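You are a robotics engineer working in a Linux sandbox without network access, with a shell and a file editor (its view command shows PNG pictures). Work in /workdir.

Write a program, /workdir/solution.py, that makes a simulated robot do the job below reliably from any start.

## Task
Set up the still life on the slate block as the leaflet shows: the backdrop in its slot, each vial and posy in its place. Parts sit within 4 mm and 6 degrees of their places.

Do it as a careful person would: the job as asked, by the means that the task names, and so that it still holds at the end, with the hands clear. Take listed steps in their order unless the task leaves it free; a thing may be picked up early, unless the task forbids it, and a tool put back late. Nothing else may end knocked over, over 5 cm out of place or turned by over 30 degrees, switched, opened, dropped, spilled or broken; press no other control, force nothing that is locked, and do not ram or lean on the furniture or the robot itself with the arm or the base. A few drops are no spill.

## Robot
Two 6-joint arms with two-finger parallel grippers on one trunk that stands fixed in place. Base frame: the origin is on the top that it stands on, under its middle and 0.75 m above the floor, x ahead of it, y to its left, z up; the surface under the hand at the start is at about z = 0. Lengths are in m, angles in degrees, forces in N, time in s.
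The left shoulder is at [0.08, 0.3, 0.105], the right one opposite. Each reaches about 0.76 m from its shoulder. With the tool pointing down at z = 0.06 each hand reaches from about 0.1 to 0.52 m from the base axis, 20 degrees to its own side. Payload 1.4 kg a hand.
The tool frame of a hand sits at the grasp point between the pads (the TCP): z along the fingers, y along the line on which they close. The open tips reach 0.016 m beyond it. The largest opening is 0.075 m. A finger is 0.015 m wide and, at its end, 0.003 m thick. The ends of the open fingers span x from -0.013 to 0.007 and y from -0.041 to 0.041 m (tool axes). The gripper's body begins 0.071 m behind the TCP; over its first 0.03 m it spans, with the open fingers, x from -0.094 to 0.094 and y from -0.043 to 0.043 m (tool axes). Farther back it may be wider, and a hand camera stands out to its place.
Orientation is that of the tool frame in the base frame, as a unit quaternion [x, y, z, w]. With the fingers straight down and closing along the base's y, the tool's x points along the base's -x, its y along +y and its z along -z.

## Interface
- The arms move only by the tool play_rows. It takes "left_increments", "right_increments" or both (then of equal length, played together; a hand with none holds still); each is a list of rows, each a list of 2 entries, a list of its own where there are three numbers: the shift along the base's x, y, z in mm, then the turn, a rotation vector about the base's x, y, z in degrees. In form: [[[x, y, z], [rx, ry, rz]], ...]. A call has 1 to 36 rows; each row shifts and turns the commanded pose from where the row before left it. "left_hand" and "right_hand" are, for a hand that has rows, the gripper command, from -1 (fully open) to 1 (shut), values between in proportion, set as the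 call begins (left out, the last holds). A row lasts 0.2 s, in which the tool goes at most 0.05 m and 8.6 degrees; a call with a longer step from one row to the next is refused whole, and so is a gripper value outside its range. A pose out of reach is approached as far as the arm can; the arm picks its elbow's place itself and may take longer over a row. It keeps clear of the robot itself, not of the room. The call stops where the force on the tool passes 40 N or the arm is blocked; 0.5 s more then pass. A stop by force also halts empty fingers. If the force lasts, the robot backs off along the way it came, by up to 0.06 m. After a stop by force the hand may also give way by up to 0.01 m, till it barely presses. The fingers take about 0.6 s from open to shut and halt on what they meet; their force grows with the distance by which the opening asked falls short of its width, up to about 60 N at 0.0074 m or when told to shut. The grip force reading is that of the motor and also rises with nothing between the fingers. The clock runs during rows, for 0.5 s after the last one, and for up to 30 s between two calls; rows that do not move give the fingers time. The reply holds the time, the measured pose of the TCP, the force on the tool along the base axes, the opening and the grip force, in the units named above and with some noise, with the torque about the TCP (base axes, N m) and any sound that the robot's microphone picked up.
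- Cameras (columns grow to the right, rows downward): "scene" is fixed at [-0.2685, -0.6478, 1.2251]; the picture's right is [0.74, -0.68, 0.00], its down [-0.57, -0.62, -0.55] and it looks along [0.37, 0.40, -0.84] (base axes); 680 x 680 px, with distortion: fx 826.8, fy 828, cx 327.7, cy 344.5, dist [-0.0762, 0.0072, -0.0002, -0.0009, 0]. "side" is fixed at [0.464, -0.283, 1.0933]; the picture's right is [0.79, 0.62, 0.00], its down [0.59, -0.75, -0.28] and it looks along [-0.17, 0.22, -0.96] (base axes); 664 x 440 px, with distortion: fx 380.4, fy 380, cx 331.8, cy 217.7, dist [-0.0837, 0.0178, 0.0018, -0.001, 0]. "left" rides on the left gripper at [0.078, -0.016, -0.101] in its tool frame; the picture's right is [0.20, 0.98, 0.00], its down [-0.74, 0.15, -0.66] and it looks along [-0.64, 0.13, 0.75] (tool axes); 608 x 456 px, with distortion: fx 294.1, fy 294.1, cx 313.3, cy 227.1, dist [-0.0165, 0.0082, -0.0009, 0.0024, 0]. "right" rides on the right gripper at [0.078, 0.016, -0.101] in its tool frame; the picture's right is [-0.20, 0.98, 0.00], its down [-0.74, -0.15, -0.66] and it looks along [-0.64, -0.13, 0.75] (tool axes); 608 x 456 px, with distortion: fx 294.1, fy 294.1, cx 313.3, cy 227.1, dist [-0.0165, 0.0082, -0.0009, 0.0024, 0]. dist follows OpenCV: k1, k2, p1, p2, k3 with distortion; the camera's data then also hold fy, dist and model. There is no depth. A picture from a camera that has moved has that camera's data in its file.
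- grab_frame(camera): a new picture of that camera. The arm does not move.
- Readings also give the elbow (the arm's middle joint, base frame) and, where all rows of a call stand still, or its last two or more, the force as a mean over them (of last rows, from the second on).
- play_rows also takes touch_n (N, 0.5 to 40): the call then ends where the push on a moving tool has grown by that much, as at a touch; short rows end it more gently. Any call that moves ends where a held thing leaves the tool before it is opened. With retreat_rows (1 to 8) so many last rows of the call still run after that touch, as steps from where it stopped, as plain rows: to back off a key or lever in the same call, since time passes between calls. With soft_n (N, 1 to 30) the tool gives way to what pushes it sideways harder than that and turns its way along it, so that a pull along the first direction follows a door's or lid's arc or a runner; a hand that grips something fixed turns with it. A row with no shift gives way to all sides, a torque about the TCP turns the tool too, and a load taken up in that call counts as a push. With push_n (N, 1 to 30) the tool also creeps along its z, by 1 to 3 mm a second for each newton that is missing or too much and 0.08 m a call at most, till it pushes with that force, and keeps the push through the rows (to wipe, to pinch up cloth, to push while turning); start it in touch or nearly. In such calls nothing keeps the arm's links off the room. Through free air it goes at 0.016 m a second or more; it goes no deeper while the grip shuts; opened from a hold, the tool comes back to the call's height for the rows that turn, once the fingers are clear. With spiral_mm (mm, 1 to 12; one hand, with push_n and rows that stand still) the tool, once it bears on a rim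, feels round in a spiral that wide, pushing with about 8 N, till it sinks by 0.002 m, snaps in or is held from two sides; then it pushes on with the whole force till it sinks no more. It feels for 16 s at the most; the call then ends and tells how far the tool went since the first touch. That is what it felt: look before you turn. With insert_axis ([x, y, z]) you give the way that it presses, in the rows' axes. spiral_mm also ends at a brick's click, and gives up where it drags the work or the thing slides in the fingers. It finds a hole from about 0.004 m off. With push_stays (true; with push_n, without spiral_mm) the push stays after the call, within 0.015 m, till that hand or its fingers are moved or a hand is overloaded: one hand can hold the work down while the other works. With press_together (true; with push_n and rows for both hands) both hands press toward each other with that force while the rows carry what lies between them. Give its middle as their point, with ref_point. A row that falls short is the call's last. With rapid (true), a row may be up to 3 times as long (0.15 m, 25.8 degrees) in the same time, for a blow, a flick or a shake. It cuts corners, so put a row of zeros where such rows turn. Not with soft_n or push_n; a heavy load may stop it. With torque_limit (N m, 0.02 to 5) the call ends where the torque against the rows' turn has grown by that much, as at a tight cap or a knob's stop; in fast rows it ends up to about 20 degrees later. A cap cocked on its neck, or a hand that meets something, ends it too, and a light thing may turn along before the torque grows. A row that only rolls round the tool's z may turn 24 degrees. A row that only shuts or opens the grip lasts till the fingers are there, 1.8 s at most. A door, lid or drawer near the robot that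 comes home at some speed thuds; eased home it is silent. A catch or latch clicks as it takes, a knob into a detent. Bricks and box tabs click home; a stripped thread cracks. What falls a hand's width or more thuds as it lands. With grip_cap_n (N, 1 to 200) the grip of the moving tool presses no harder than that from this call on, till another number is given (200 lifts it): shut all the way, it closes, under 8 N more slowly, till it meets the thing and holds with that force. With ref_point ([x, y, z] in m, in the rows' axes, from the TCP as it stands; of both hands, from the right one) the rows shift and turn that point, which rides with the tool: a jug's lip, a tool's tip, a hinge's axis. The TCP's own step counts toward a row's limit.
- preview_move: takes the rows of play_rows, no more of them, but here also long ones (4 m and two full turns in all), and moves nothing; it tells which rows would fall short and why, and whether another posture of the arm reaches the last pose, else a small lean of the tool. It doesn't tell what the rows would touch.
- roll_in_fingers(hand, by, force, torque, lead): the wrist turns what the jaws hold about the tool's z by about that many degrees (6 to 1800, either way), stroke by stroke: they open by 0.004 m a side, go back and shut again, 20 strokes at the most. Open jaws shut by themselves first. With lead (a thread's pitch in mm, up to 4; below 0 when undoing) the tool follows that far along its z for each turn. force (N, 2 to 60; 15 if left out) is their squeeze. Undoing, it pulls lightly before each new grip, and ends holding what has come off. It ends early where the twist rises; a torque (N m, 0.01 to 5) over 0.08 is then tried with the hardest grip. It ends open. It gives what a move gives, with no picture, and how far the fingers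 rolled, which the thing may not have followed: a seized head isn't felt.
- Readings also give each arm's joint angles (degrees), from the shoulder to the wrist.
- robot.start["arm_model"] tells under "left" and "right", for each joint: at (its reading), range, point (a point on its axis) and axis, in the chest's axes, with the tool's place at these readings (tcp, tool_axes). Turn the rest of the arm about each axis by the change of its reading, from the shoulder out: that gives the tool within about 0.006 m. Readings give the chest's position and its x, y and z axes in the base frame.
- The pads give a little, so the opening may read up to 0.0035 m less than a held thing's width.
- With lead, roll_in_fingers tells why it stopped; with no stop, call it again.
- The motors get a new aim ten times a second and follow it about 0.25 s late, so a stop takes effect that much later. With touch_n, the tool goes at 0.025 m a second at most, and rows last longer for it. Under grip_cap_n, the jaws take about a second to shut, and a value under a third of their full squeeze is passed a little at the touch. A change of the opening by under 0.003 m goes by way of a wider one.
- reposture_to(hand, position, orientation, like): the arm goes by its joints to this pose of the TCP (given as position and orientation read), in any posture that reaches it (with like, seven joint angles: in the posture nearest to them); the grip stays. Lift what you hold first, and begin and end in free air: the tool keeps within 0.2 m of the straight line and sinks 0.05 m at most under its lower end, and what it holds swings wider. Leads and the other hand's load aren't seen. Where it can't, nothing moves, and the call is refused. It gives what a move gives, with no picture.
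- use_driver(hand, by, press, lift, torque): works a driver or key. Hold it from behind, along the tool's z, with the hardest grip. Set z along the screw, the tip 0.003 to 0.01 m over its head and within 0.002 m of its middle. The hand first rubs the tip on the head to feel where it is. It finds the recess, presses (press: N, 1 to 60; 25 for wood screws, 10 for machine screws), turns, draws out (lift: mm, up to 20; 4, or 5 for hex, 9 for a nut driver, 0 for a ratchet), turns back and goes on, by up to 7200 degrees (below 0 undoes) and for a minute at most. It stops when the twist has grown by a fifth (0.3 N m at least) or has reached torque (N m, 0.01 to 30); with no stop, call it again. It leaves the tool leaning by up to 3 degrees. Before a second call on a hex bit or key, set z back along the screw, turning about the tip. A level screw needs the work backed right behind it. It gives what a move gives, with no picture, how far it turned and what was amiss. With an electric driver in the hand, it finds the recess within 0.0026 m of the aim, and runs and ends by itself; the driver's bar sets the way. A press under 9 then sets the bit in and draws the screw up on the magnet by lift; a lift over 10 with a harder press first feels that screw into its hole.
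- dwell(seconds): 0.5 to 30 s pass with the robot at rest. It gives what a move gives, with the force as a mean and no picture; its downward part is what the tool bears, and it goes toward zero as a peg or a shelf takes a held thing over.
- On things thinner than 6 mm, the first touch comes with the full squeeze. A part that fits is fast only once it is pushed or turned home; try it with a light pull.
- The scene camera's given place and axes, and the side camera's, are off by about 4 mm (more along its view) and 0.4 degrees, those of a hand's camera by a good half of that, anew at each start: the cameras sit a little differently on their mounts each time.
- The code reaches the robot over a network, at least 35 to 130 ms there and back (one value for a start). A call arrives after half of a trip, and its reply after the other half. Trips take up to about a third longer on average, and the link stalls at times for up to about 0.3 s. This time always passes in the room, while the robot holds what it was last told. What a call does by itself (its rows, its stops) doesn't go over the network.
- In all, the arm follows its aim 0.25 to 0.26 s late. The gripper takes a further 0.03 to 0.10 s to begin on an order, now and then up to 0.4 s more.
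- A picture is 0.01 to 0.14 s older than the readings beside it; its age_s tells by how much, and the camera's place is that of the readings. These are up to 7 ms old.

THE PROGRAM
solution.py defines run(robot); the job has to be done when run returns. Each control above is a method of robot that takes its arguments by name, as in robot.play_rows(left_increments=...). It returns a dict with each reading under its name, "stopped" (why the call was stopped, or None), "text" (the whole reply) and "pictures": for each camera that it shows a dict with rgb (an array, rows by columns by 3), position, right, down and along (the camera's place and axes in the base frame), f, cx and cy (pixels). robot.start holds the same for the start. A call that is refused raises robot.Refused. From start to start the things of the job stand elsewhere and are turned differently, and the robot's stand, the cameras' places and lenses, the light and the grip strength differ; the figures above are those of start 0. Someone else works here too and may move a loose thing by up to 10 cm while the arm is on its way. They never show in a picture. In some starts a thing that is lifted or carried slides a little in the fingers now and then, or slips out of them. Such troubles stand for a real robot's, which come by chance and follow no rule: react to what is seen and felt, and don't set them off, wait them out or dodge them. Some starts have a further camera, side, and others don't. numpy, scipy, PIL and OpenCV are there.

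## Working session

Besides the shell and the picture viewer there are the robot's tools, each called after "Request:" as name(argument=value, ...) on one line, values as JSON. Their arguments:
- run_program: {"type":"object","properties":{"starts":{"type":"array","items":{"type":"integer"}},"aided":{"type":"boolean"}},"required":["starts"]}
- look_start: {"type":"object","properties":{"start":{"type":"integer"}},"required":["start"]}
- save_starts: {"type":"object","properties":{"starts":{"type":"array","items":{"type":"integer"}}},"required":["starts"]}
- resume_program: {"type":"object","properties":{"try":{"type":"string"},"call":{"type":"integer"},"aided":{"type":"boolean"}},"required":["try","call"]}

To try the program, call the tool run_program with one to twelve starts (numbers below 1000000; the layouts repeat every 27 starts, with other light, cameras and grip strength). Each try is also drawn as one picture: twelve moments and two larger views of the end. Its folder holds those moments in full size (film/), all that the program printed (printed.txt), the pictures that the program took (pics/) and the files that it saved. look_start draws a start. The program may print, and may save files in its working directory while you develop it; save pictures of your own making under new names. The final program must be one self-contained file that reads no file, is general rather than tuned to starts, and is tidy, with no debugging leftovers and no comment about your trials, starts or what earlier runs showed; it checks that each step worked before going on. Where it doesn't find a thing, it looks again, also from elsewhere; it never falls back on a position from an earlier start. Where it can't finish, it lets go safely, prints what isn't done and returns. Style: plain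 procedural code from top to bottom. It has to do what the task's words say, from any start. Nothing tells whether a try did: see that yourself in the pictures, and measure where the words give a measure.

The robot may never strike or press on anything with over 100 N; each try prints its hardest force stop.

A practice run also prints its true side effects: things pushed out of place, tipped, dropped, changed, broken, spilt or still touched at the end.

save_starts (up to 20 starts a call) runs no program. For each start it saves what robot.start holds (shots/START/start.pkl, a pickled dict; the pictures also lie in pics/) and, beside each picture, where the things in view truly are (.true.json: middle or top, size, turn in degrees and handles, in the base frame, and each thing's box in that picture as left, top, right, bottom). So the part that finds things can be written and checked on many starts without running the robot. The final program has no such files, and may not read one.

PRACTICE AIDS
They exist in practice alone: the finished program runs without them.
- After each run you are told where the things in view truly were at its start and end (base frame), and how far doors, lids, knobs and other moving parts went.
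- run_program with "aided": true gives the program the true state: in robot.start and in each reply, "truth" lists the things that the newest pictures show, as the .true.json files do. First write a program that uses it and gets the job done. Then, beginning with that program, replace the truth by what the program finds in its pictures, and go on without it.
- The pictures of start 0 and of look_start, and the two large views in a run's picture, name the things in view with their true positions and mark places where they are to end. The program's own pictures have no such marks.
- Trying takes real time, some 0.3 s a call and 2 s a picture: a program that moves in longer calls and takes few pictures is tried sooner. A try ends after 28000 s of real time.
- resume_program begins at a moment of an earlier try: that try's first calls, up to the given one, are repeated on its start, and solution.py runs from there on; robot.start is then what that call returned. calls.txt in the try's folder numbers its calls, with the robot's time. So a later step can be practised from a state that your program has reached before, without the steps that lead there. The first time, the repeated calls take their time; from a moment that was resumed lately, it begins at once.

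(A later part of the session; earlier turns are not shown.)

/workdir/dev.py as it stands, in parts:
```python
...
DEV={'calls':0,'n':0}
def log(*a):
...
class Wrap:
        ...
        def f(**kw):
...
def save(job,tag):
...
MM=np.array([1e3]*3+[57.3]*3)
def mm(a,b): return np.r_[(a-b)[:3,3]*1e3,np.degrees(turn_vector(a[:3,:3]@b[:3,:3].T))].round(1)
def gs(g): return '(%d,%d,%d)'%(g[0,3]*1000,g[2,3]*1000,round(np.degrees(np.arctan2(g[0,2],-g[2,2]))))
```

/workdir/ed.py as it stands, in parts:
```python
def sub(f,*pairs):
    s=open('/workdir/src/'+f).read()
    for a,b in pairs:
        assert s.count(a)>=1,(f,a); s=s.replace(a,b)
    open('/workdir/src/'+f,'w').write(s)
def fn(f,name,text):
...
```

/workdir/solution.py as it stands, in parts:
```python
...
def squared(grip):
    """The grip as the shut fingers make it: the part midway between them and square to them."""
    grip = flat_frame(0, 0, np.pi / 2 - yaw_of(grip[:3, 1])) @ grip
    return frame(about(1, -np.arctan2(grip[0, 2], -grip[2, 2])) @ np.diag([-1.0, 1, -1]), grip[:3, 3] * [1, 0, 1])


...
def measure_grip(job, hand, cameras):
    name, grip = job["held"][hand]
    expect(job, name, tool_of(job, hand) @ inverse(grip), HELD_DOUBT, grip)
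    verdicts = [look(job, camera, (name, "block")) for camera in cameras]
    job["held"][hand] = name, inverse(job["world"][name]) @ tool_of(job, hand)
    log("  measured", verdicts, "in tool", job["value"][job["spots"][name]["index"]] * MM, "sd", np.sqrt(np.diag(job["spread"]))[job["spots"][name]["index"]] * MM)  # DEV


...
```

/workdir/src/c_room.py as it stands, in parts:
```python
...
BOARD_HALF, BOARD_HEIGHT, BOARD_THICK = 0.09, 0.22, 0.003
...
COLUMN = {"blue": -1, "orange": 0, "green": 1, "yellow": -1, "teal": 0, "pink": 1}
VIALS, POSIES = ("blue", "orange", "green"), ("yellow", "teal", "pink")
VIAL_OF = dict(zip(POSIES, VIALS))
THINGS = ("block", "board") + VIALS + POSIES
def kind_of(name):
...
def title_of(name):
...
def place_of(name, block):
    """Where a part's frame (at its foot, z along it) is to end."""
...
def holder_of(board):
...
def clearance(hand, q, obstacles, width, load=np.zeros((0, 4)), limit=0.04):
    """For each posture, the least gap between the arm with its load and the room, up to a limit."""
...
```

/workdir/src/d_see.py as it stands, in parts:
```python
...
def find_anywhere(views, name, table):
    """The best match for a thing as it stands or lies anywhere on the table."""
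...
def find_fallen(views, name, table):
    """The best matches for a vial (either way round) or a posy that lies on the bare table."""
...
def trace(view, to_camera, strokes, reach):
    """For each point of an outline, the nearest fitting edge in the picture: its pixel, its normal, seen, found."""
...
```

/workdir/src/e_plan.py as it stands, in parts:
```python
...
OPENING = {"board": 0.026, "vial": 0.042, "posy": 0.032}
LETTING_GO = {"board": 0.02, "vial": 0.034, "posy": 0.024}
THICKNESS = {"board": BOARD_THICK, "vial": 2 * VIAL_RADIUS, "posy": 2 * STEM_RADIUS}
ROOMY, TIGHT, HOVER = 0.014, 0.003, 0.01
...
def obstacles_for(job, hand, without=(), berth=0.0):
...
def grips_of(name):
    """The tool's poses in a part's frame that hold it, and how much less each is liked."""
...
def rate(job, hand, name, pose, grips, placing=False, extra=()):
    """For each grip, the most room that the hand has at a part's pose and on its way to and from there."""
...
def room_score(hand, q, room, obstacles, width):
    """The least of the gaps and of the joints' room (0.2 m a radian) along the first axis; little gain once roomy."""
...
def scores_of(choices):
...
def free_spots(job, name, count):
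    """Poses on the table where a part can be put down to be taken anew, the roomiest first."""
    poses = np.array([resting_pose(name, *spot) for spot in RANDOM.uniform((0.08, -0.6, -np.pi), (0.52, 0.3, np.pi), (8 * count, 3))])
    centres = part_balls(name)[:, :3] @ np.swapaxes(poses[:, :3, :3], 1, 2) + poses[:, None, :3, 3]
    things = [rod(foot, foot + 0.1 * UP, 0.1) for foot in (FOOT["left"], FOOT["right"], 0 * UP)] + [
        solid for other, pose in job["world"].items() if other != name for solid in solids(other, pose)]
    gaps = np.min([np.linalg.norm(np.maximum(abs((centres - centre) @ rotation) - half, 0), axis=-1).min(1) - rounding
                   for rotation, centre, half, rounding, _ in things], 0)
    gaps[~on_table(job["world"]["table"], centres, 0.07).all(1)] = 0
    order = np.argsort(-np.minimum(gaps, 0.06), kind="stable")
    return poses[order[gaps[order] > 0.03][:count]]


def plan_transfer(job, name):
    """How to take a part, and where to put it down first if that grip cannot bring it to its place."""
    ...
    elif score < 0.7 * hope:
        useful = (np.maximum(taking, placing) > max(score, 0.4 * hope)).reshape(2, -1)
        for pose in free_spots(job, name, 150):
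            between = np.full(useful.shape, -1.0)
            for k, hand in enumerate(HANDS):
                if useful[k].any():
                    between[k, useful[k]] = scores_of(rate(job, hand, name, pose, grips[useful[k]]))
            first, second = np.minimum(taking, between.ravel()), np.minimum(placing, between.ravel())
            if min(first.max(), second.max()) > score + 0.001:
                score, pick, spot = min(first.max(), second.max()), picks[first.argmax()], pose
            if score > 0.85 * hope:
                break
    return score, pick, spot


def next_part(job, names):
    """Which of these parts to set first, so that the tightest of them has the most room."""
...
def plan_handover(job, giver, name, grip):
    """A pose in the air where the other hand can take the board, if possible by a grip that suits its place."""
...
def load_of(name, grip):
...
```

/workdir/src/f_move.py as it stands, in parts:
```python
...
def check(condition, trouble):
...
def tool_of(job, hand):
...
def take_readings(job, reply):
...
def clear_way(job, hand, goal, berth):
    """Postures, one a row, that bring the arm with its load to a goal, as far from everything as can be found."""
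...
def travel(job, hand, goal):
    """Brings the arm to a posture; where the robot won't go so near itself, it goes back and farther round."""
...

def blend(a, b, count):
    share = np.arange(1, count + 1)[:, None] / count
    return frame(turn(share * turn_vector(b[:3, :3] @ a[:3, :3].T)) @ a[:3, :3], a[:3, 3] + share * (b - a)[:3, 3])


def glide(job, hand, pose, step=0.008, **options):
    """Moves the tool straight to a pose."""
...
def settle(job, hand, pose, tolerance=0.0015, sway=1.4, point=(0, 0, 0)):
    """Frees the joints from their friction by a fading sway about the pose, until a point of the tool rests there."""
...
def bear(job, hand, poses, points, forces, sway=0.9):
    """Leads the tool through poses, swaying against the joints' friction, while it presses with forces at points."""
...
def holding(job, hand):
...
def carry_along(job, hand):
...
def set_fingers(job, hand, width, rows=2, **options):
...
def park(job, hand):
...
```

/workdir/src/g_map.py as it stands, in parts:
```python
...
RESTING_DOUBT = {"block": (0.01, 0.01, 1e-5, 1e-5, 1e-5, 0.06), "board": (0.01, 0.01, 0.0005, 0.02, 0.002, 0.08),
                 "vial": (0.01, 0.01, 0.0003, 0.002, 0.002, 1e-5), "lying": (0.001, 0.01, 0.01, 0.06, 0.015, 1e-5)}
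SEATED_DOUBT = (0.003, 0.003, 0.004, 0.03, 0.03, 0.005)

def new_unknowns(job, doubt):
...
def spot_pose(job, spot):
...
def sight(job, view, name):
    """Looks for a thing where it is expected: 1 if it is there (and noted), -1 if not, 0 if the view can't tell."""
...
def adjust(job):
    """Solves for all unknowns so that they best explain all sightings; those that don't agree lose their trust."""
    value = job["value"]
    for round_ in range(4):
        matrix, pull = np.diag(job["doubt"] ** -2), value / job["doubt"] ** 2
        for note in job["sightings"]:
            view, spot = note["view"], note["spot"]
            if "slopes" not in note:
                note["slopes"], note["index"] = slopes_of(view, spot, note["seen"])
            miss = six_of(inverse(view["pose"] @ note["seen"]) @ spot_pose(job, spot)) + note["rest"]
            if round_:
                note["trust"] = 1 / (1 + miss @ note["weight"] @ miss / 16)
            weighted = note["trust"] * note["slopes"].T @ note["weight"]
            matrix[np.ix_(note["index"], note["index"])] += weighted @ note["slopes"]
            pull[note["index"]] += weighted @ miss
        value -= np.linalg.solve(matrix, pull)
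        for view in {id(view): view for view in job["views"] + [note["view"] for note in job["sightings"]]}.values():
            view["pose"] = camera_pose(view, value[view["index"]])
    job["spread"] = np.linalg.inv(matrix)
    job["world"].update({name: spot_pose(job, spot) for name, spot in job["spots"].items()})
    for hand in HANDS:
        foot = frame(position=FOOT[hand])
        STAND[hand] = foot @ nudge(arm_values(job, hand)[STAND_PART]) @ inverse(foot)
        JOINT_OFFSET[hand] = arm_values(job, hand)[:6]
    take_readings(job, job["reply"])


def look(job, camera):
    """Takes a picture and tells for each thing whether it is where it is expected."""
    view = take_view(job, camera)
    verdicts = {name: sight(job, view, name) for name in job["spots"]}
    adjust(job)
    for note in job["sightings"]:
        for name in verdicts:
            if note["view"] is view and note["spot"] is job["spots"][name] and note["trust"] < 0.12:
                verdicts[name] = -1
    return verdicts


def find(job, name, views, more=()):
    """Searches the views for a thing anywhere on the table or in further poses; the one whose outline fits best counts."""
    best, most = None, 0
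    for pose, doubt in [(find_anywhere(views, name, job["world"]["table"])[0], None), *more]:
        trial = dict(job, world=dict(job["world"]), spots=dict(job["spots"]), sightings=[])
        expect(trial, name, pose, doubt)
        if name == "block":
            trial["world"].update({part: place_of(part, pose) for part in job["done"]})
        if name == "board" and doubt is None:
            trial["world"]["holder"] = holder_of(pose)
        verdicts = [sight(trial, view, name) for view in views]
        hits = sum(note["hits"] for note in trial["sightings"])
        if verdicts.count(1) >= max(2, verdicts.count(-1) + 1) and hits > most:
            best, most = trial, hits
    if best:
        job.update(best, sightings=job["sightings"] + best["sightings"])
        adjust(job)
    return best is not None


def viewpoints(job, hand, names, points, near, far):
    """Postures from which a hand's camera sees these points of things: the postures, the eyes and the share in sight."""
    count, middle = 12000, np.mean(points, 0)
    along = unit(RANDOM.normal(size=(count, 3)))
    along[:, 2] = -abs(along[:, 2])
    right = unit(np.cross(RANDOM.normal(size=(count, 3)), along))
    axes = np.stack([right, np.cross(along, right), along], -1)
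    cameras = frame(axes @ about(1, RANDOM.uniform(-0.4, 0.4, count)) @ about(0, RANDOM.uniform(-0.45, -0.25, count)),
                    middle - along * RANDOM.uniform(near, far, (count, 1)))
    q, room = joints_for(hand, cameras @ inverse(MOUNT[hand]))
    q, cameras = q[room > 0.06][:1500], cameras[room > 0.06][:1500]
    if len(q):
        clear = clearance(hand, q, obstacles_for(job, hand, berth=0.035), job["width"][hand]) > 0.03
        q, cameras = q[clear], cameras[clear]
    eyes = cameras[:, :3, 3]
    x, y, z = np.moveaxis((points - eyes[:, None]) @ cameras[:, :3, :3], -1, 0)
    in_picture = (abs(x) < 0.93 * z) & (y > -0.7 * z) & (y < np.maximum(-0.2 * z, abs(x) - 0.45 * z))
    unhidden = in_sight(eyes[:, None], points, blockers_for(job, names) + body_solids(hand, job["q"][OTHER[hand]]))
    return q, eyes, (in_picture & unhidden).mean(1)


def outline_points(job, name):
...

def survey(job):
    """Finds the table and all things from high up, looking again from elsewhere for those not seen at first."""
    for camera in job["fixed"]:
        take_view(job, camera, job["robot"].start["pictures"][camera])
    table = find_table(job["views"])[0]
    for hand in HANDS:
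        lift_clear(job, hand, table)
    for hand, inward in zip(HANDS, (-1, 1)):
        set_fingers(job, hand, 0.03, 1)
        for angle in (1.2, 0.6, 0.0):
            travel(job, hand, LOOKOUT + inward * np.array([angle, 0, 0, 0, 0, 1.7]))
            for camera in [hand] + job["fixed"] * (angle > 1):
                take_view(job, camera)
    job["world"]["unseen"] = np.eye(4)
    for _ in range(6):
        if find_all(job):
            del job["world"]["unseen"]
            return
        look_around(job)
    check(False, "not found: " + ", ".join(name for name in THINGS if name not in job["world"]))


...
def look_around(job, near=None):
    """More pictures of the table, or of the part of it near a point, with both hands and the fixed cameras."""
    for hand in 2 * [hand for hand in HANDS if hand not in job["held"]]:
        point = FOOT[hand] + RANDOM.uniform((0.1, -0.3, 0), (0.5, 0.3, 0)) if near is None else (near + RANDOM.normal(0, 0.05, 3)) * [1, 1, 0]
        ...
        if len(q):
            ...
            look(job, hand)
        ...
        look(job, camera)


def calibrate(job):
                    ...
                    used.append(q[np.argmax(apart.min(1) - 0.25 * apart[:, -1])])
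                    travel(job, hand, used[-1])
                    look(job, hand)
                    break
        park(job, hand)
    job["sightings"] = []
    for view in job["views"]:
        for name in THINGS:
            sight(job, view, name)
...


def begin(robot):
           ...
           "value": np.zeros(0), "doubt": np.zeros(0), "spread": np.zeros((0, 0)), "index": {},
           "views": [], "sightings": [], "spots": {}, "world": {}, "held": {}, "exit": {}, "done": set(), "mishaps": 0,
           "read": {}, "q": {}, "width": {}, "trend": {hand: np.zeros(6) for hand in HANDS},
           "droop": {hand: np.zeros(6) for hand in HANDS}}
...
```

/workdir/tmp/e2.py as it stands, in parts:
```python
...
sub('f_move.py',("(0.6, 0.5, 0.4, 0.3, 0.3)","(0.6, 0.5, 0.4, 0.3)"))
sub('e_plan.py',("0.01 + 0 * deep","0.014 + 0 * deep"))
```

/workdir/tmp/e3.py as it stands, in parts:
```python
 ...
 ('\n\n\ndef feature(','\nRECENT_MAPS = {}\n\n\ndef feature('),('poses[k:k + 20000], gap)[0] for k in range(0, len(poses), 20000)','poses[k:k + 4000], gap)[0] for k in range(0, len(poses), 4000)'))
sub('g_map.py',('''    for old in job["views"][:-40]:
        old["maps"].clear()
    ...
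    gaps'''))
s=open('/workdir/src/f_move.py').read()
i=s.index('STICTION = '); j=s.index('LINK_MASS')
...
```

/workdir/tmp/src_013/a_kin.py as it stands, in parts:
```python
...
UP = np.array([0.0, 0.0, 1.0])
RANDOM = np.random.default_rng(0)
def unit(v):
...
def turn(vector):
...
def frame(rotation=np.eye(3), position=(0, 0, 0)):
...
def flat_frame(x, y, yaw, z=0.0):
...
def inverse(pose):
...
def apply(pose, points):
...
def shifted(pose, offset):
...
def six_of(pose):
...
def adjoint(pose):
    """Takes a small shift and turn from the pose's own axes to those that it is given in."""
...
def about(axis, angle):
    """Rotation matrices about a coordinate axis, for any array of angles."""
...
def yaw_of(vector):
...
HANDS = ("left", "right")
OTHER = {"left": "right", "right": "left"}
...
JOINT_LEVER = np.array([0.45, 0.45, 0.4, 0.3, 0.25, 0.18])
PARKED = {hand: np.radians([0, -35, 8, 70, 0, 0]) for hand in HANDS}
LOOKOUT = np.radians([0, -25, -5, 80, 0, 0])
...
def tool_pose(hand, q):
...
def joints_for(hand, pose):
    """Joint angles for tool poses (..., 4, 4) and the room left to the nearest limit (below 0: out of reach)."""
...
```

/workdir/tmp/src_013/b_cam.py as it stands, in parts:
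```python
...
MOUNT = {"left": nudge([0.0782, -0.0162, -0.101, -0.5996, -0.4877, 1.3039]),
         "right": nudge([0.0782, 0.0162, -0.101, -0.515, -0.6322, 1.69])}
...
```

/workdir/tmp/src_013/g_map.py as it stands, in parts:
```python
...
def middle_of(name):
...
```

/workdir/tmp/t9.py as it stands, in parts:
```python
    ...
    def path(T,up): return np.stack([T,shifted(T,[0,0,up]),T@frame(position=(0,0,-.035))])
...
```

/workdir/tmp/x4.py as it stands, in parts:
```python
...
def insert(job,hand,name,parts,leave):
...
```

```bash
cd /workdir && cat > tmp/e4.py <<'E'
import sys; sys.path.insert(0,'/workdir')
from ed import *
fn('g_map.py','expect','''
def expect(job, name, pose, doubt=None, hinge=np.eye(4)):
    """From now on the thing is taken to be near this pose: resting on the table, or within a doubt about a hinge."""
    if doubt is None:
        doubt, hinge = RESTING_DOUBT[kind_of(name) if pose[2, 2] > 0.5 else "lying"], frame(position=middle_of(name))
    job["world"][name] = pose
    job["spots"][name] = {"pose": pose, "hinge": hinge, "index": new_unknowns(job, doubt)}
''')
sub('g_map.py',
('SEATED_DOUBT = (0.003, 0.003, 0.004, 0.03, 0.03, 0.005)','''SEATED_DOUBT = {"board": (0.001, 0.0005, 0.003, 0.035, 0.02, 0.003), "vial": (0.0005, 0.0005, 0.008, 0.01, 0.01, 1e-5),
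                "posy": (0.0013, 0.0013, 0.005, 0.03, 0.03, 1e-5)}'''),
('''    for round_ in range(4):
        matrix''','''    for round_ in range(3):
        matrix'''),
('''            miss = six_of(inverse(view["pose"] @ note["seen"]) @ spot_pose(job, spot)) + note["rest"]
''','''            miss = note["slopes"] @ value[note["index"]]
            if "rgb" in view:
                note["base"] = six_of(inverse(view["pose"] @ note["seen"]) @ spot_pose(job, spot)) + note["rest"] - miss
            miss = miss + note["base"]
'''),
('''        for view in {id(view): view for view in job["views"] + [note["view"] for note in job["sightings"]]}.values():''','''        for view in job["views"]:'''),
('''    verdicts = {name: sight(job, view, name) for name in job["spots"]}
    adjust(job)
''','''    verdicts = {name: sight(job, view, name) for name in job["spots"]}
    if 1 in verdicts.values():
        adjust(job)
'''),
('''def find(job, name, views''','''def glance(job, cameras, sought=None):
    """Tells how far these cameras agree that the sought thing is there; any other thing that has gone is a trouble."""
    verdicts = [look(job, camera) for camera in cameras]
    totals = {name: sum(verdict[name] for verdict in verdicts) for name in job["spots"]}
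    gone = [name for name in totals if totals[name] < 0 and name != sought]
    for name in gone:
        del job["spots"][name]
    check(not gone, "no longer seen where it was: " + ", ".join(map(title_of, gone)))
    return totals.get(sought)


def find(job, name, views'''),
('obstacles_for(job, hand, berth=0.035), job["width"][hand]) > 0.03','obstacles_for(job, hand, berth=0.06 if job["held"] else 0.035), job["width"][hand]) > 0.03'),
('''def survey(job):''','''def free_hands(job):
    return [hand for hand in HANDS if hand not in job["held"]]


def doubt_at(job, name, point):
    """The covariance of a point of a thing, in the base's axes; height counts less."""
    spot = job["spots"][name]
    slopes = np.diag([1, 1, 0.5]) @ job["world"][name][:3, :3] @ adjoint(shifted(spot["hinge"], -point))[:3]
    return slopes @ job["spread"][np.ix_(spot["index"], spot["index"])] @ slopes.T


def view_closely(job, name, doubt):
    """Brings a free hand's camera near a part, to look across the way in which it is in doubt; lists the hand that went."""
    base, points = VIAL_OF.get(name, "block"), outline_points(job, name)
    if np.linalg.norm(off_place(job, name)) < 0.15:
        points = np.vstack([points, outline_points(job, base)[::3]])
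    options = []
    for hand, (near, far) in itertools.product(free_hands(job), ((0.16, 0.38), (0.38, 0.65))):
        q, eyes, share = viewpoints(job, hand, [name, base], points, near, far)
        offsets = eyes - points.mean(0)
        merit = (3 * share - 2 * (unit(offsets) @ doubt * unit(offsets)).sum(1) / np.trace(doubt) - 3 * np.linalg.norm(offsets, axis=1)
                 - (name in COLUMN) * unit(offsets)[:, 2] ** 2 - 0.3 * np.linalg.norm((q - job["q"][hand]) * JOINT_LEVER, axis=1))
        options += [(merit[k] + RANDOM.uniform(0, 0.2), hand, q[k]) for k in np.flatnonzero(share > 0.4)]
    if not options:
        return []
    _, hand, posture = max(options, key=lambda option: option[0])
    return [hand] if try_travel(job, hand, posture) else []


def inspect(job, name, point, wanted):
    """Looks at a part, also from nearer, till a point of it is known to so many metres; above 0 if it is where expected."""
    middle = apply(job["world"][name], middle_of(name))
    cameras = [camera for camera in free_hands(job) + job["fixed"] + list(job["held"])
               if camera not in HANDS or unit(apply(inverse(tool_of(job, camera) @ MOUNT[camera]), middle))[2] > 0.55]
    verdict = glance(job, cameras, name)
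    for _ in range(2):
        doubt = doubt_at(job, name, point)
        log("    inspect", name, verdict, np.sqrt(np.linalg.eigvalsh(doubt)[-1]).round(4))  # DEV
        if verdict < 1 or np.linalg.eigvalsh(doubt)[-1] > wanted ** 2:
            verdict += glance(job, view_closely(job, name, doubt), name)
    return verdict


def off_place(job, name):
    return apply(job["world"][name], middle_of(name)) - apply(place_of(name, job["world"]["block"]), middle_of(name))


def survey(job):'''),
('''            travel(job, hand, LOOKOUT + inward''','''            try_travel(job, hand, LOOKOUT + inward'''),
('''    for hand in 2 * [hand for hand in HANDS if hand not in job["held"]]:''','''    for hand in 2 * free_hands(job):'''),
('''        if len(q):
            travel(job, hand, q[np.argmax(share + unit(eyes - point)[:, 2])])
''','''        if len(q) and try_travel(job, hand, q[np.argmax(share + unit(eyes - point)[:, 2])]):
'''),
('''                    travel(job, hand, used[-1])
''','''                    try_travel(job, hand, used[-1])
'''),
('''    job["sightings"] = []
    for view''','''    job["sightings"] = []
    expect(job, "block", job["world"]["block"], [1e-5] * 6)
    for view'''),
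('"mishaps": 0,','"mishaps": 0,\n           "straightened": dict.fromkeys(THINGS, 0),'),
)
sub('f_move.py',('''def blend(a, b''','''def try_travel(job, hand, goal):
    """Travels where that is only of use, not needed; tells whether it got there."""
    try:
        travel(job, hand, goal)
    except RuntimeError:
        log("no travel", traceback.format_exc()[-200:])  # DEV
        return False
    return True


def blend(a, b'''))
sub('e_plan.py',('min(first.max(), second.max()) > score + 0.001:','min(first.max(), second.max()) > max(score, 1.25 * direct.max()) + 0.001:'))
E
python tmp/e4.py && cat > src/h_hand.py <<'E'
from g_map import *
# ---------------------------------------------------------------- taking, passing and setting down

# How a part may lie off its grip, in the tool's axes: held firmly, after a little slide, and after a long one.
FIRM_DOUBT = np.array([0.0015, 0.001, 0.0015, 0.012, 0.018, 0.012])
SLID_DOUBTS = ((0.008, 0.001, 0.008, 0.012, 0.1, 0.012), (0.02, 0.0015, 0.02, 0.015, 0.25, 0.015))
SQUEEZE = {"board": 200, "vial": 200, "posy": 12}


def squared(grip):
    """The grip as the shut fingers make it: the part midway between them and square to them."""
    grip = flat_frame(0, 0, np.pi / 2 - yaw_of(grip[:3, 1])) @ grip
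    return frame(about(1, -np.arctan2(grip[0, 2], -grip[2, 2])) @ np.diag([-1.0, 1, -1]), grip[:3, 3] * [1, 0, 1])


def parked(job):
    return dict(job, q=PARKED)


def exit_of(choice):
    """The move, in the tool's frame, that frees the open fingers."""
    return inverse(choice["parts"][0] @ choice["grip"]) @ choice["away"]


def approach(job, hand, pose):
    """Brings the tool to a pose, looking shortly before it whether all things are still where they were."""
    goal, room = joints_for(hand, pose)
    check(room > -0.02, f"the {hand} arm doesn't reach that far")
    postures = clear_way(job, hand, goal, 0.035)
    far = postures[np.linalg.norm((tool_pose(hand, postures) - pose)[:, :3, 3], axis=1) > 0.075]
    if len(far):
        travel(job, hand, far[-1])
        glance(job, [hand] + job["fixed"])
    travel(job, hand, goal)


def reach_and_grip(job, name, choice):
    hand, planned = choice["hand"], job["world"][name]
    set_fingers(job, hand, OPENING[kind_of(name)], 1)
    approach(job, hand, choice["away"])
    glance(job, [hand] + job["fixed"])
    change = job["world"][name] @ inverse(planned)
    target = change @ choice["parts"][0] @ choice["grip"]
    if np.linalg.norm((tool_of(job, hand) - change @ choice["away"])[:3, 3]) > 0.004:
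        settle(job, hand, change @ choice["away"], 0.003)
    job["exit"][hand] = OPENING[kind_of(name)], exit_of(choice)
    check(not glide(job, hand, target), f"the {hand} hand was stopped on its way to the {title_of(name)}")
    settle(job, hand, target, 0.002, 1.2)
    set_fingers(job, hand, THICKNESS[kind_of(name)] + 0.005, 1)
    set_fingers(job, hand, 0.0, 4, grip_cap_n=SQUEEZE[kind_of(name)])
    log("  gripped", name, "change", mm(target, choice["parts"][0] @ choice["grip"]), "width", job["width"][hand], "miss", mm(tool_of(job, hand), target))  # DEV
    job["held"][hand] = name, squared(inverse(job["world"][name]) @ tool_of(job, hand))
    job["done"].discard(name)
    carry_along(job, hand)


def let_go(job, hand, leave):
    name = job["held"].pop(hand)[0]
    job["exit"][hand] = LETTING_GO[kind_of(name)], leave
    set_fingers(job, hand, THICKNESS[kind_of(name)] + 0.003, 5)
    after_opening(job, hand, name)  # DEV
    set_fingers(job, hand, LETTING_GO[kind_of(name)], 2)
    check(not glide(job, hand, tool_of(job, hand) @ leave), f"the {hand} hand was stopped on leaving the {title_of(name)}")
    del job["exit"][hand]


def measure_grip(job, hand, wanted=0.0025):
    """Sees how the part now lies in the fingers; it counts as held firmly unless the pictures tell against that."""
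    name, grip = job["held"][hand]
    for doubt in SLID_DOUBTS:
        expect(job, name, tool_of(job, hand) @ inverse(squared(grip)), doubt, squared(grip))
        verdict = inspect(job, name, 0 * UP, wanted)
        index = job["spots"][name]["index"]
        slide, spread = job["value"][index], job["spread"][np.ix_(index, index)]
        log("  measured", name, verdict, "in tool", slide * MM, "sd", np.sqrt(np.diag(spread)) * MM, "chi", (slide @ np.linalg.solve(spread + np.diag(FIRM_DOUBT) ** 2, slide)).round(1), "true err", true_error(job, name))  # DEV
        if verdict > 0:
            if slide @ np.linalg.solve(spread + np.diag(FIRM_DOUBT) ** 2, slide) < 12:
                job["doubt"][index] = FIRM_DOUBT
                adjust(job)
                log("    firm", job["value"][index] * MM, "true err", true_error(job, name))  # DEV
            job["held"][hand] = name, inverse(job["world"][name]) @ tool_of(job, hand)
            return verdict
    carry_along(job, hand)
    return verdict


def watch(job, hand):
    along_pads = tool_of(job, hand)[:3, 0:3:2]
    view_closely(job, job["held"][hand][0], along_pads @ along_pads.T)


def show(job, hand):
    """Holds the part out in the open, to see how it lies in the fingers."""
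    name, grip = job["held"][hand]
    park(job, OTHER[hand])
    yaw, lean = RANDOM.uniform(-1, 1, (2, 4000)) * [[np.pi], [0.6]]
    poses = frame(about(2, yaw) @ about(1, lean), RANDOM.uniform((0.15, -0.25, 0.06), (0.5, 0.25, 0.3), (4000, 3)))
    q, room = joints_for(hand, poses @ grip)
    q, poses = q[room > 0.08], poses[room > 0.08]
    if len(q):
        gaps = clearance(hand, q, obstacles_for(job, hand, [name], 0.035), job["width"][hand], load_of(name, grip), 0.07)
        if gaps.max() > 0.03:
            travel(job, hand, q[np.argmax(gaps - 0.08 * abs(poses[:, 1, 3]))])
    watch(job, hand)
    measure_grip(job, hand, 0.0015)


def hand_over(job, giver):
    name, grip = job["held"][giver]
    plan = plan_handover(job, giver, name, squared(grip))
    log("HANDOVER", round(plan["score"], 3), gs(plan.get("grip", grip)))  # DEV
    check(plan["score"] > TIGHT, f"the {name} can't be passed to the other hand")
    travel(job, giver, joints_for(giver, plan["parts"][0] @ grip)[0])
    check(measure_grip(job, giver, 0.004) > 0, f"the {name} isn't seen in the {giver} hand")
    change = job["world"][name] @ inverse(plan["parts"][0])
    reach_and_grip(job, name, dict(plan, parts=change @ plan["parts"], away=change @ plan["away"]))
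    let_go(job, giver, inverse(grip) @ shifted(grip, plan["leave"]))
    park(job, giver)


def put_down(job, hand, pose):
    name, grip = job["held"][hand]
    choice = rate(job, hand, name, pose, grip[None])[0]
    check(choice["score"] > 0, f"the {title_of(name)} can't be put down there")
    approach(job, hand, choice["parts"][1] @ grip)
    measure_grip(job, hand, 0.004)
    grip = job["held"][hand][1]
    check(joints_for(hand, choice["parts"] @ grip)[1].min() > -0.02, f"the {title_of(name)} has slid too far in the fingers")
    settle(job, hand, shifted(choice["parts"][0], (0.026 if name == "board" else 0.012) * UP) @ grip, 0.003)
    glide(job, hand, shifted(choice["parts"][0], -0.001 * UP) @ grip, 0.003)
    log("  down", mm(job["world"][name], choice["parts"][0]), "true err", true_error(job, name))  # DEV
    let_go(job, hand, exit_of(choice))
    expect(job, name, pose)
    if inspect(job, name, middle_of(name), 0.002) < 1:
        del job["spots"][name]
    log("  put down", mm(job["world"][name], pose), "true err", true_error(job, name))  # DEV
    check(name in job["spots"], f"the {title_of(name)} isn't seen where it was put down")


# ---------------------------------------------------------------- setting a part in

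# A part enters its opening edge first. An entry holds the opening's pose, that edge in the part's frame, and axes
# whose x and y point toward it. A step holds its rows; the edge's offset from the opening (x, y, z in mm); the part's
# lean toward x and y (degrees); and the push on the edge (x, y, z in N).

def course(job, hand, entry, steps):
    """Row by row through the steps: the tool's poses, the leading edge's places and the pushes on it."""
    mouth, edge, axes = entry
    steps = np.array(steps, float)
    rows = np.array([np.interp(np.arange(1, steps[:, 0].sum() + 1), steps[:, 0].cumsum(), column) for column in steps.T[1:]]).T
    edges = mouth @ frame(turn(np.cross(UP, np.radians(rows[:, 3:6]) * [1, 1, 0] @ axes)), edge + 0.001 * rows[:, :3] @ axes)
    return edges @ frame(position=-edge) @ job["held"][hand][1], edges[:, :3, 3], rows[:, 5:] @ axes @ mouth[:3, :3].T


def lead(job, hand, entry, steps):
    """Bears the held part through the steps, and tells the offset at which its leading edge ends."""
    mouth, edge, axes = entry
    bear(job, hand, *course(job, hand, entry, steps))
    offset = 1000 * axes @ (apply(inverse(mouth) @ job["world"][job["held"][hand][0]], edge) - edge)
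    DEV.setdefault("led", []).append(offset.round(1))  # DEV
    return offset


def poise(job, hand, mouth, start, leans):
    """Holds the part just over its opening, by an entry and one of the leans that leave the arm room."""
    name, options = job["held"][hand][0], []
    obstacles = obstacles_for(job, hand, [name])
    for lean in 8 * leans:
        if name == "board":
            axes = np.diag([*RANDOM.choice((-1, 1), 2), 1.0])
            entry = mouth, np.array([BOARD_HALF, BOARD_THICK / 2, 0]) @ axes, axes
        else:
            axes = about(2, RANDOM.uniform(0, 2 * np.pi))
            entry = mouth, THICKNESS[kind_of(name)] / 2 * axes[0], axes
        poses, edges, _ = course(job, hand, entry, [(1, *start, *lean, 0, 0, 0), (1, 0, 0, -8, *lean, 0, 0, 0)])
        room = room_score(hand, *joints_for(hand, poses), obstacles, job["width"][hand])
        options.append((min(room, 0.008) * (1 - 0.15 * leans.index(lean)), entry, lean, poses[0], edges[0]))
    room, entry, lean, pose, edge = max(options, key=lambda option: option[0])
    check(room > 0, f"there is no room to offer the {title_of(name)} to its place")
    glide(job, hand, pose)
    settle(job, hand, pose, 0.002, 1.2, apply(inverse(pose), edge))
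    DEV["led"] = [lean, np.sign(apply(job["held"][hand][1], (-.044, 0, -.166))[0] * entry[1][0]), (1000 * entry[2] @ (apply(inverse(mouth) @ job["world"][name], entry[1]) - entry[1])).round(1)]  # DEV
    return entry, lean


def rubbing(depth, lean, down, around):
    """Steps that press the edge down and push it round in a growing spiral."""
    return [(1, 0, 0, -depth, *lean, *around * (0.3 + 0.03 * k) * (about(2, k * np.pi / 4)[:2, 0] + [lean[0] / 30, 0]), -down)
            for k in range(24)]


def offer_board(job, hand, mouth):
    """Lands a corner beside the slot, creeps it in, slides it to the slot's end and levels the board."""
    entry, lean = poise(job, hand, mouth, (-6, -2, 5), [(4, 9), (4, 6), (4, 2), (2.5, 2)])
    offset = lead(job, hand, entry, [(0, -6, -2, 5, *lean, 0, 0, 0), (4, -6, -2, -1, *lean, 0, 0, 0), (4, -6, -2, -3, *lean, 0, 0, -1.5)])
    for push in (0.5, 1, 1.5, 2.1, 2.8):
        if offset[2] > -3.5 and offset[1] < 4:
            offset = lead(job, hand, entry, [(0, -6, 0, -3, *lean, 0, 0, -1.5), (3, -6, 0, -3, *lean, 0, push, -1.5),
                                             (3, -6, 0, -3, *lean, 0, push, -1.5), (2, -6, 0, -4, *lean, 0, 0, -1.5),
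                                             (4, -6, 0, -4, *lean, 0, 0, -1.5)])
    tilted = lean[0], 0
    offset = lead(job, hand, entry, [(0, -6, 0, -4, *lean, 0, 0, -1.5), (7, -6, 0, -7, *tilted, 0, 0, -1.2), (3, -5, 0, -8, *tilted, 0, 0, -0.8)])
    if offset[2] < -3.5 and abs(offset[1]) < 6:
        lead(job, hand, entry, [(0, -5, 0, -8, *tilted, 0, 0, -0.6), (7, 3, 0, -9, *tilted, 0.6, 0, -0.4),
                                (10, 2, 0, -10, 1, 0, 0.6, 0, 0), (5, 1, 0, -14, 0, 0, 0.3, 0, 0), (3, 0, 0, -14, 0, 0, 0, 0, 0)])


def offer_vial(job, hand, mouth):
    """Dips the foot's edge into the hole, rubs till it is centred and rights the vial."""
    entry, lean = poise(job, hand, mouth, (-1.2, 0, 5), [(8, 0), (5, 0), (1, 0)])
    offset = lead(job, hand, entry, [(0, -1.2, 0, 5, *lean, 0, 0, 0), (4, -1.2, 0, -1, *lean, 0, 0, 0), (4, -1.2, 0, -3, *lean, 0, 0, -2.6)])
    if offset[2] > -6:
        lead(job, hand, entry, rubbing(3, lean, 2.6, 1.9))
    offset = lead(job, hand, entry, [(0, 0, 0, -3, *lean, 0.7, 0, -2.6), (10, 0, 0, -8, 0, 0, 0.7, 0, -2.6), (3, 0, 0, -12, 0, 0, 0, 0, -1)])
    if offset[2] > -8:
        lead(job, hand, entry, rubbing(5, (0, 0), 2.6, 2.2) + [(4, 0, 0, -12, 0, 0, 0, 0, -1)])


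def offer_posy(job, hand, mouth):
    """Lowers the stem's end lightly into the vial, feeling round for the mouth if it lands on the rim."""
    entry, lean = poise(job, hand, mouth, (0, 0, 6), [(4, 0), (2, 0), (0, 0)])
    offset = lead(job, hand, entry, [(0, 0, 0, 6, *lean, 0, 0, 0), (5, 0, 0, -1, *lean, 0, 0, 0), (6, 1, 0, -5, *lean, 0, 0, -0.4)])
    if offset[2] > -4:
        lead(job, hand, entry, rubbing(3, lean, 0.8, 0.6))
    lead(job, hand, entry, [(0, 1, 0, -5, *lean, 0, 0, -0.4), (9, 0, 0, -12, 0, 0, 0, 0, 0), (3, 0, 0, -12, 0, 0, 0, 0, 0)])


def entered(job, name, mouth):
    foot = apply(inverse(mouth), job["world"][name][:3, 3])
    return foot[2] < -0.0065 and np.hypot(*foot[:2]) < 0.007


def lower(job, hand, poses, leave):
    """Lowers a part that has entered its opening through these poses, and lets it go at rest."""
    name, grip = job["held"][hand]
    steps, end = [job["world"][name], *poses], poses[-1]
    line = np.concatenate([blend(a, b, int(np.linalg.norm((a - b)[:3, 3]) / 0.003) + 2) for a, b in zip(steps, steps[1:])] + [[end] * 4])
    bear(job, hand, line @ grip, line[:, :3, 3], -UP * (name not in POSIES))
    if name not in POSIES and job["world"][name][2, 3] > end[2, 3] + 0.003:
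        lead(job, hand, (end, 0 * UP, np.eye(3)), rubbing(0, (0, 0), 2.5, 1)[8:] + [(4, 0, 0, 0, 0, 0, 0, 0, -1)])
    log("  deep", (six_of(inverse(end) @ job["world"][name]) * MM).round(1))  # DEV
    check(job["world"][name][2, 3] < end[2, 3] + 0.009, f"the {title_of(name)} jams on its way in")
    end = before_opening(job, hand, name, end)  # DEV
    settle(job, hand, end @ grip, 0.01, 1.1)
    log("  rest", (six_of(inverse(end) @ job["world"][name]) * MM).round(1), "true off", true_offset(name))  # DEV
    let_go(job, hand, leave)
    review(job, name)


def set_in(job, hand, choice):
    name, grip = job["held"][hand]
    above = choice["parts"][-1]
    mouth = above @ frame(position=-HOVER * UP)
    higher = shifted(above, np.outer((0.022, 0.015, 0.008, 0), UP)) @ grip
    room = room_score(hand, *joints_for(hand, higher[None]), obstacles_for(job, hand, [name]), job["width"][hand])
    approach(job, hand, higher[np.minimum(room, 0.008).argmax()])
    watch(job, hand)
    for attempt in range(4):
        measure_grip(job, hand, 0.002 if attempt == 2 else 0.0035)
        if not attempt: save(job, name)  # DEV
        {"board": offer_board, "vial": offer_vial, "posy": offer_posy}[kind_of(name)](job, hand, mouth)
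        log("OFFER", name, int(entered(job, name, mouth)), *DEV["led"], "true off", true_offset(name))  # DEV
        if entered(job, name, mouth) and measure_grip(job, hand, 0.01) >= 0 and entered(job, name, shifted(mouth, 0.003 * UP)):
            return lower(job, hand, choice["parts"][-2::-1], exit_of(choice))
        rise(job, hand, above[2, 3] - job["world"][name][2, 3])
    check(False, f"the {title_of(name)} doesn't go into its place")


def rise(job, hand, height):
    name = job["held"][hand][0]
    check(not glide(job, hand, shifted(tool_of(job, hand), height * UP), 0.005), f"the {title_of(name)} doesn't come free")


def review(job, name):
    """Measures how a part stands in its place; it is done only if it is seen there."""
    job["done"].discard(name)
    expect(job, name, place_of(name, job["world"]["block"]), SEATED_DOUBT[kind_of(name)])
    try:
        verdict = inspect(job, name, middle_of(name), 0.001 if name in ("board", "pink") else 0.002)
    finally:
        del job["spots"][name]
    log("REVIEW", name, verdict, (1000 * off_place(job, name) @ job["world"]["block"][:3, :3]).round(1), "true", true_offset(name))  # DEV
    check(verdict > 0, f"the {title_of(name)} isn't seen in its place")
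    job["done"].add(name)


def straighten(job, name):
    """Grips a part that leans or stands high in its place, and sets it down again, upright."""
    grips, dislike = grips_of(name)
    choices = [choice for hand in HANDS for choice in rate(parked(job), hand, name, job["world"][name], grips)]
    merit = np.minimum(scores_of(choices), ROOMY) + np.tile(0.03 * grips[:, 2, 3] - dislike, 2)
    choice = choices[np.argmax(merit * RANDOM.uniform(0.85, 1, len(merit)))]
    job["straightened"][name] += 1
    log("STRAIGHTEN", name, round(choice["score"], 3), choice.get("hand"), gs(choice.get("grip", grips[0])))  # DEV
    if choice["score"] > 0.005:
        hand = choice["hand"]
        park(job, OTHER[hand])
        reach_and_grip(job, name, choice)
        place = place_of(name, job["world"]["block"])
        spin = yaw_of((inverse(place) @ job["world"][name])[:3, 0])
        lower(job, hand, [place @ flat_frame(0, 0, np.pi * round(spin / np.pi) if name == "board" else spin)], exit_of(choice))


def bring(job, name):
    """Brings a part to its place, or to where it can be taken by a better grip."""
    score, choice, spot = plan_transfer(parked(job), name)
    check(score > 0, f"no grip brings the {title_of(name)} to its place")
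    hand = next(iter(job["held"]), None) or choice["hand"]
    log("PLAN", name, round(score, 3), hand, "held" if job["held"] else gs(choice["grip"]), None if spot is None else spot[:3, 3])  # DEV
    park(job, OTHER[hand])
    if not job["held"]:
        reach_and_grip(job, name, choice)
        rise(job, hand, 0.03)
    if spot is not None:
        return put_down(job, hand, spot)
    for passes in range(4):
        choice = rate(parked(job), hand, name, place_of(name, job["world"]["block"]), job["held"][hand][1][None], True)[0]
        if choice["score"] > 0.4 * score or name != "board" or passes == 3:
            break
        hand_over(job, hand)
        hand = OTHER[hand]
    check(choice["score"] > 0, f"the {title_of(name)} can't be set in with this grip")
    set_in(job, hand, choice)
E
cat > src/i_run.py <<'E'
from h_hand import *
# ---------------------------------------------------------------- the job

STEPS = (("board",), VIALS, POSIES)
WELL_PLACED = 0.003
MOST_STRAIGHTENINGS, MOST_MISHAPS, MOST_ROUNDS = 7, 10, 90


def lost_things(job):
    known = {*job["spots"], *job["done"], *(name for name, _ in job["held"].values())}
    return [name for name in THINGS if name not in known]


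def find_lost(job, views):
    """Searches these views for what has been moved or has fallen; tells whether everything is known again."""
    table = job["world"]["table"]
    for name in lost_things(job):
        if name == "block":
            found = find_anywhere(views, name, table)[0]
            more = [(job["world"][name], None), (found @ flat_frame(0, 0, np.pi), None)]
        else:
            more = [(place_of(name, job["world"]["block"]), SEATED_DOUBT[kind_of(name)])]
            more += [(pose, None) for pose in (find_fallen(views, name, table) if name in COLUMN else ())]
        if find(job, name, views, more):
            log("FOUND", name, job["world"][name][:3, 3] * 1000, job["world"][name][:3, 2], "true err", true_error(job, name))  # DEV
            if name == "block":
                job["world"].update({part: place_of(part, job["world"][name]) for part in job["done"]})
            elif np.linalg.norm(off_place(job, name)) < 0.015:
                del job["spots"][name]
                job["done"].add(name)
            elif name == "board":
                job["world"]["holder"] = holder_of(job["world"][name])
    return not lost_things(job)


def look_for_lost(job):
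    cameras = job["fixed"] + list(HANDS)
    if lost_things(job):
        glance(job, cameras)
    return find_lost(job, job["views"][-len(cameras):])


def back_off(job, hand):
    """Lifts a held part clear, or takes an empty hand away from what it was at and parks it."""
    if hand in job["held"]:
        name, grip = job["held"][hand]
        for _ in range(4):
            if clearance(hand, job["q"][hand], obstacles_for(job, hand, [name]), job["width"][hand], load_of(name, grip))[0] < 0:
                rise(job, hand, 0.025)
        return
    if hand in job["exit"]:
        width, leave = job["exit"].pop(hand)
        set_fingers(job, hand, width)
        q, room = joints_for(hand, tool_of(job, hand) @ leave)
        if room > -0.05 and clearance(hand, q, obstacles_for(job, hand, lost_things(job)), width)[0] > -0.003:
            glide(job, hand, tool_of(job, hand) @ leave)
    park(job, hand)


def drop_lost_holds(job):
    job["held"] = {hand: hold for hand, hold in job["held"].items() if holding(job, hand)}


def recover(job):
    """After a trouble: gets the hands clear and finds again, also from elsewhere, what is not where it was."""
    take_readings(job, job["robot"].dwell(seconds=1.5))
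    drop_lost_holds(job)
    look_for_lost(job)
    for hand in sorted(HANDS, key=lambda hand: hand in job["exit"]):
        back_off(job, hand)
    first = job["views"][-1]["number"]
    if not look_for_lost(job):
        job["world"]["unseen"] = np.eye(4)
        try:
            for near in [job["world"][lost_things(job)[0]][:3, 3]] * 2 + [None] * 2:
                look_around(job, near)
                if find_lost(job, [view for view in job["views"] if view["number"] > first]):
                    break
        finally:
            del job["world"]["unseen"]
    check(not lost_things(job), "not found: " + ", ".join(map(title_of, lost_things(job))))
    for hand in job["held"]:
        show(job, hand)


def crooked_parts(job):
    return [name for name in THINGS if name in job["done"] and job["straightened"][name] < MOST_STRAIGHTENINGS
            and np.linalg.norm(off_place(job, name) * [1, 1, 0.3 if name in POSIES else 0.7]) > WELL_PLACED]


def work_on(job):
    """Does the next piece of the job; tells whether nothing is left to do."""
    waiting = next(filter(None, ([name for name in names if name not in job["done"]] for names in STEPS)), [])
    if job["held"]:
        bring(job, next(iter(job["held"].values()))[0])
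    elif crooked_parts(job):
        straighten(job, crooked_parts(job)[0])
    elif waiting:
        bring(job, next_part(parked(job), waiting) if len(waiting) > 1 else waiting[0])
    else:
        for hand in HANDS:
            park(job, hand)
        for name in ("board",) + POSIES:
            review(job, name)
        return not crooked_parts(job)
    if waiting and set(waiting) <= set(VIALS) & job["done"]:
        review(job, "board")
    return False


def put_away(job):
    """Puts down whatever is still held, and parks the hands."""
    drop_lost_holds(job)
    for hand in sorted(HANDS, key=lambda hand: hand in job["exit"]):
        back_off(job, hand)
        if hand in job["held"]:
            name, grip = job["held"][hand]
            poses = [shifted(job["world"]["holder"], 0.006 * UP)] if name == "board" else free_spots(job, name, 80)
            put_down(job, hand, max(poses, key=lambda pose: rate(job, hand, name, pose, grip[None])[0]["score"]))
            park(job, hand)


def attempt(job, action):
    """Runs an action; gives its result and the trouble that ended it, if any."""
    try:
        return action(job), None
    except (RuntimeError, job["robot"].Refused) as trouble:
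        log("TROUBLE", trouble, [f.name for f in traceback.extract_tb(trouble.__traceback__)][1:-1]); save(job, "trouble")  # DEV
        print(trouble)
        return None, trouble


def run(robot):
    robot = Wrap(robot)  # DEV
    job = begin(robot)
    trouble = attempt(job, survey)[1] or attempt(job, calibrate)[1]
    save(job, "cal")  # DEV
    for _ in range(MOST_ROUNDS if "holder" in job["world"] else 0):
        done = len(job["done"])
        trouble = trouble and attempt(job, recover)[1]
        finished, trouble = (False, trouble) if trouble else attempt(job, work_on)
        job["mishaps"] = 0 if len(job["done"]) > done else job["mishaps"] + bool(trouble)
        if finished or job["mishaps"] > MOST_MISHAPS:
            break
    for _ in range(3):
        if not attempt(job, put_away)[1]:
            break
    missing = [title_of(name) for name in THINGS[1:] if name not in job["done"] or np.hypot(*off_place(job, name)[:2]) > 0.004]
    print("Not in its place: " + ", ".join(missing) if missing else "The still life is set up.")
    log("END", *[(name, true_offset(name)) for name in THINGS[1:]]); save(job, "end")  # DEV
E
cat >> dev.py <<'E'
TRUE={'slate block':'block','backdrop board':'board','short glass vial':'green','medium glass vial':'blue','tall glass vial':'orange','pink dried posy':'pink','teal dried posy':'teal','yellow dried posy':'yellow'}
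def _true(name):
    T={TRUE.get(t['name']):t for t in DEV.get('truth',[])}
    if 'block' in T: DEV['tblock']=T['block']
    if name not in T or 'tblock' not in DEV: return None
    b=DEV['tblock']; return apply(inverse(flat_frame(*b['centre'][:2],np.radians(b['yaw']))),T[name]['centre']),T[name].get('tilt')
def true_offset(name):
    t=_true(name)
    return t and '%s tilt %s'%(((t[0]-apply(place_of(name,np.eye(4)),middle_of(name)))*1000).round(1),t[1])
def true_error(job,name):
    t=_true(name)
    return t and '%s tilt %.1f/%s'%(((apply(inverse(job['world']['block'])@job['world'][name],middle_of(name))-t[0])*1000).round(1),np.degrees(np.arccos(min(1,job['world'][name][2,2]))),t[1])
def before_opening(job,hand,name,end): return end
def after_opening(job,hand,name): pass
E
cat > tmp/x5.py <<'E'
# board release recipes
XR=np.random.default_rng()
def before_opening(job,hand,name,end):
    if name!='board': return end
    z,wall,cage=XR.choice((-1,1.5)),int(XR.random()<.3),int(XR.random()<.5); s=XR.choice((-1,1))*wall
    DEV['recipe']=(float(z),wall,cage); end=end@frame(about(0,-s*np.radians(.35)),(0,s*.001,z/1000)); DEV['cage']=end@job['held'][hand][1]
    return end
def after_opening(job,hand,name):
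    if name=='board' and 'cage' in DEV:
        pose=DEV.pop('cage'); a=true_offset(name); m=(six_of(inverse(pose)@tool_of(job,hand))*MM).round(1)
        if DEV['recipe'][2]: settle(job,hand,pose,.0013,1.1)
        log('RECIPE',DEV['recipe'],gs(inverse(job['world'][name])@tool_of(job,hand)),m[1],a,(six_of(inverse(pose)@tool_of(job,hand))*MM).round(1)[1],true_offset(name))
_crooked=crooked_parts
def crooked_parts(job):
    return _crooked(job) or ['board']*('board' in job['done'] and job['straightened']['board']<3)
MOST_STRAIGHTENINGS=9
E
python build.py dev.py tmp/x5.py
```

```text
(no output)
```

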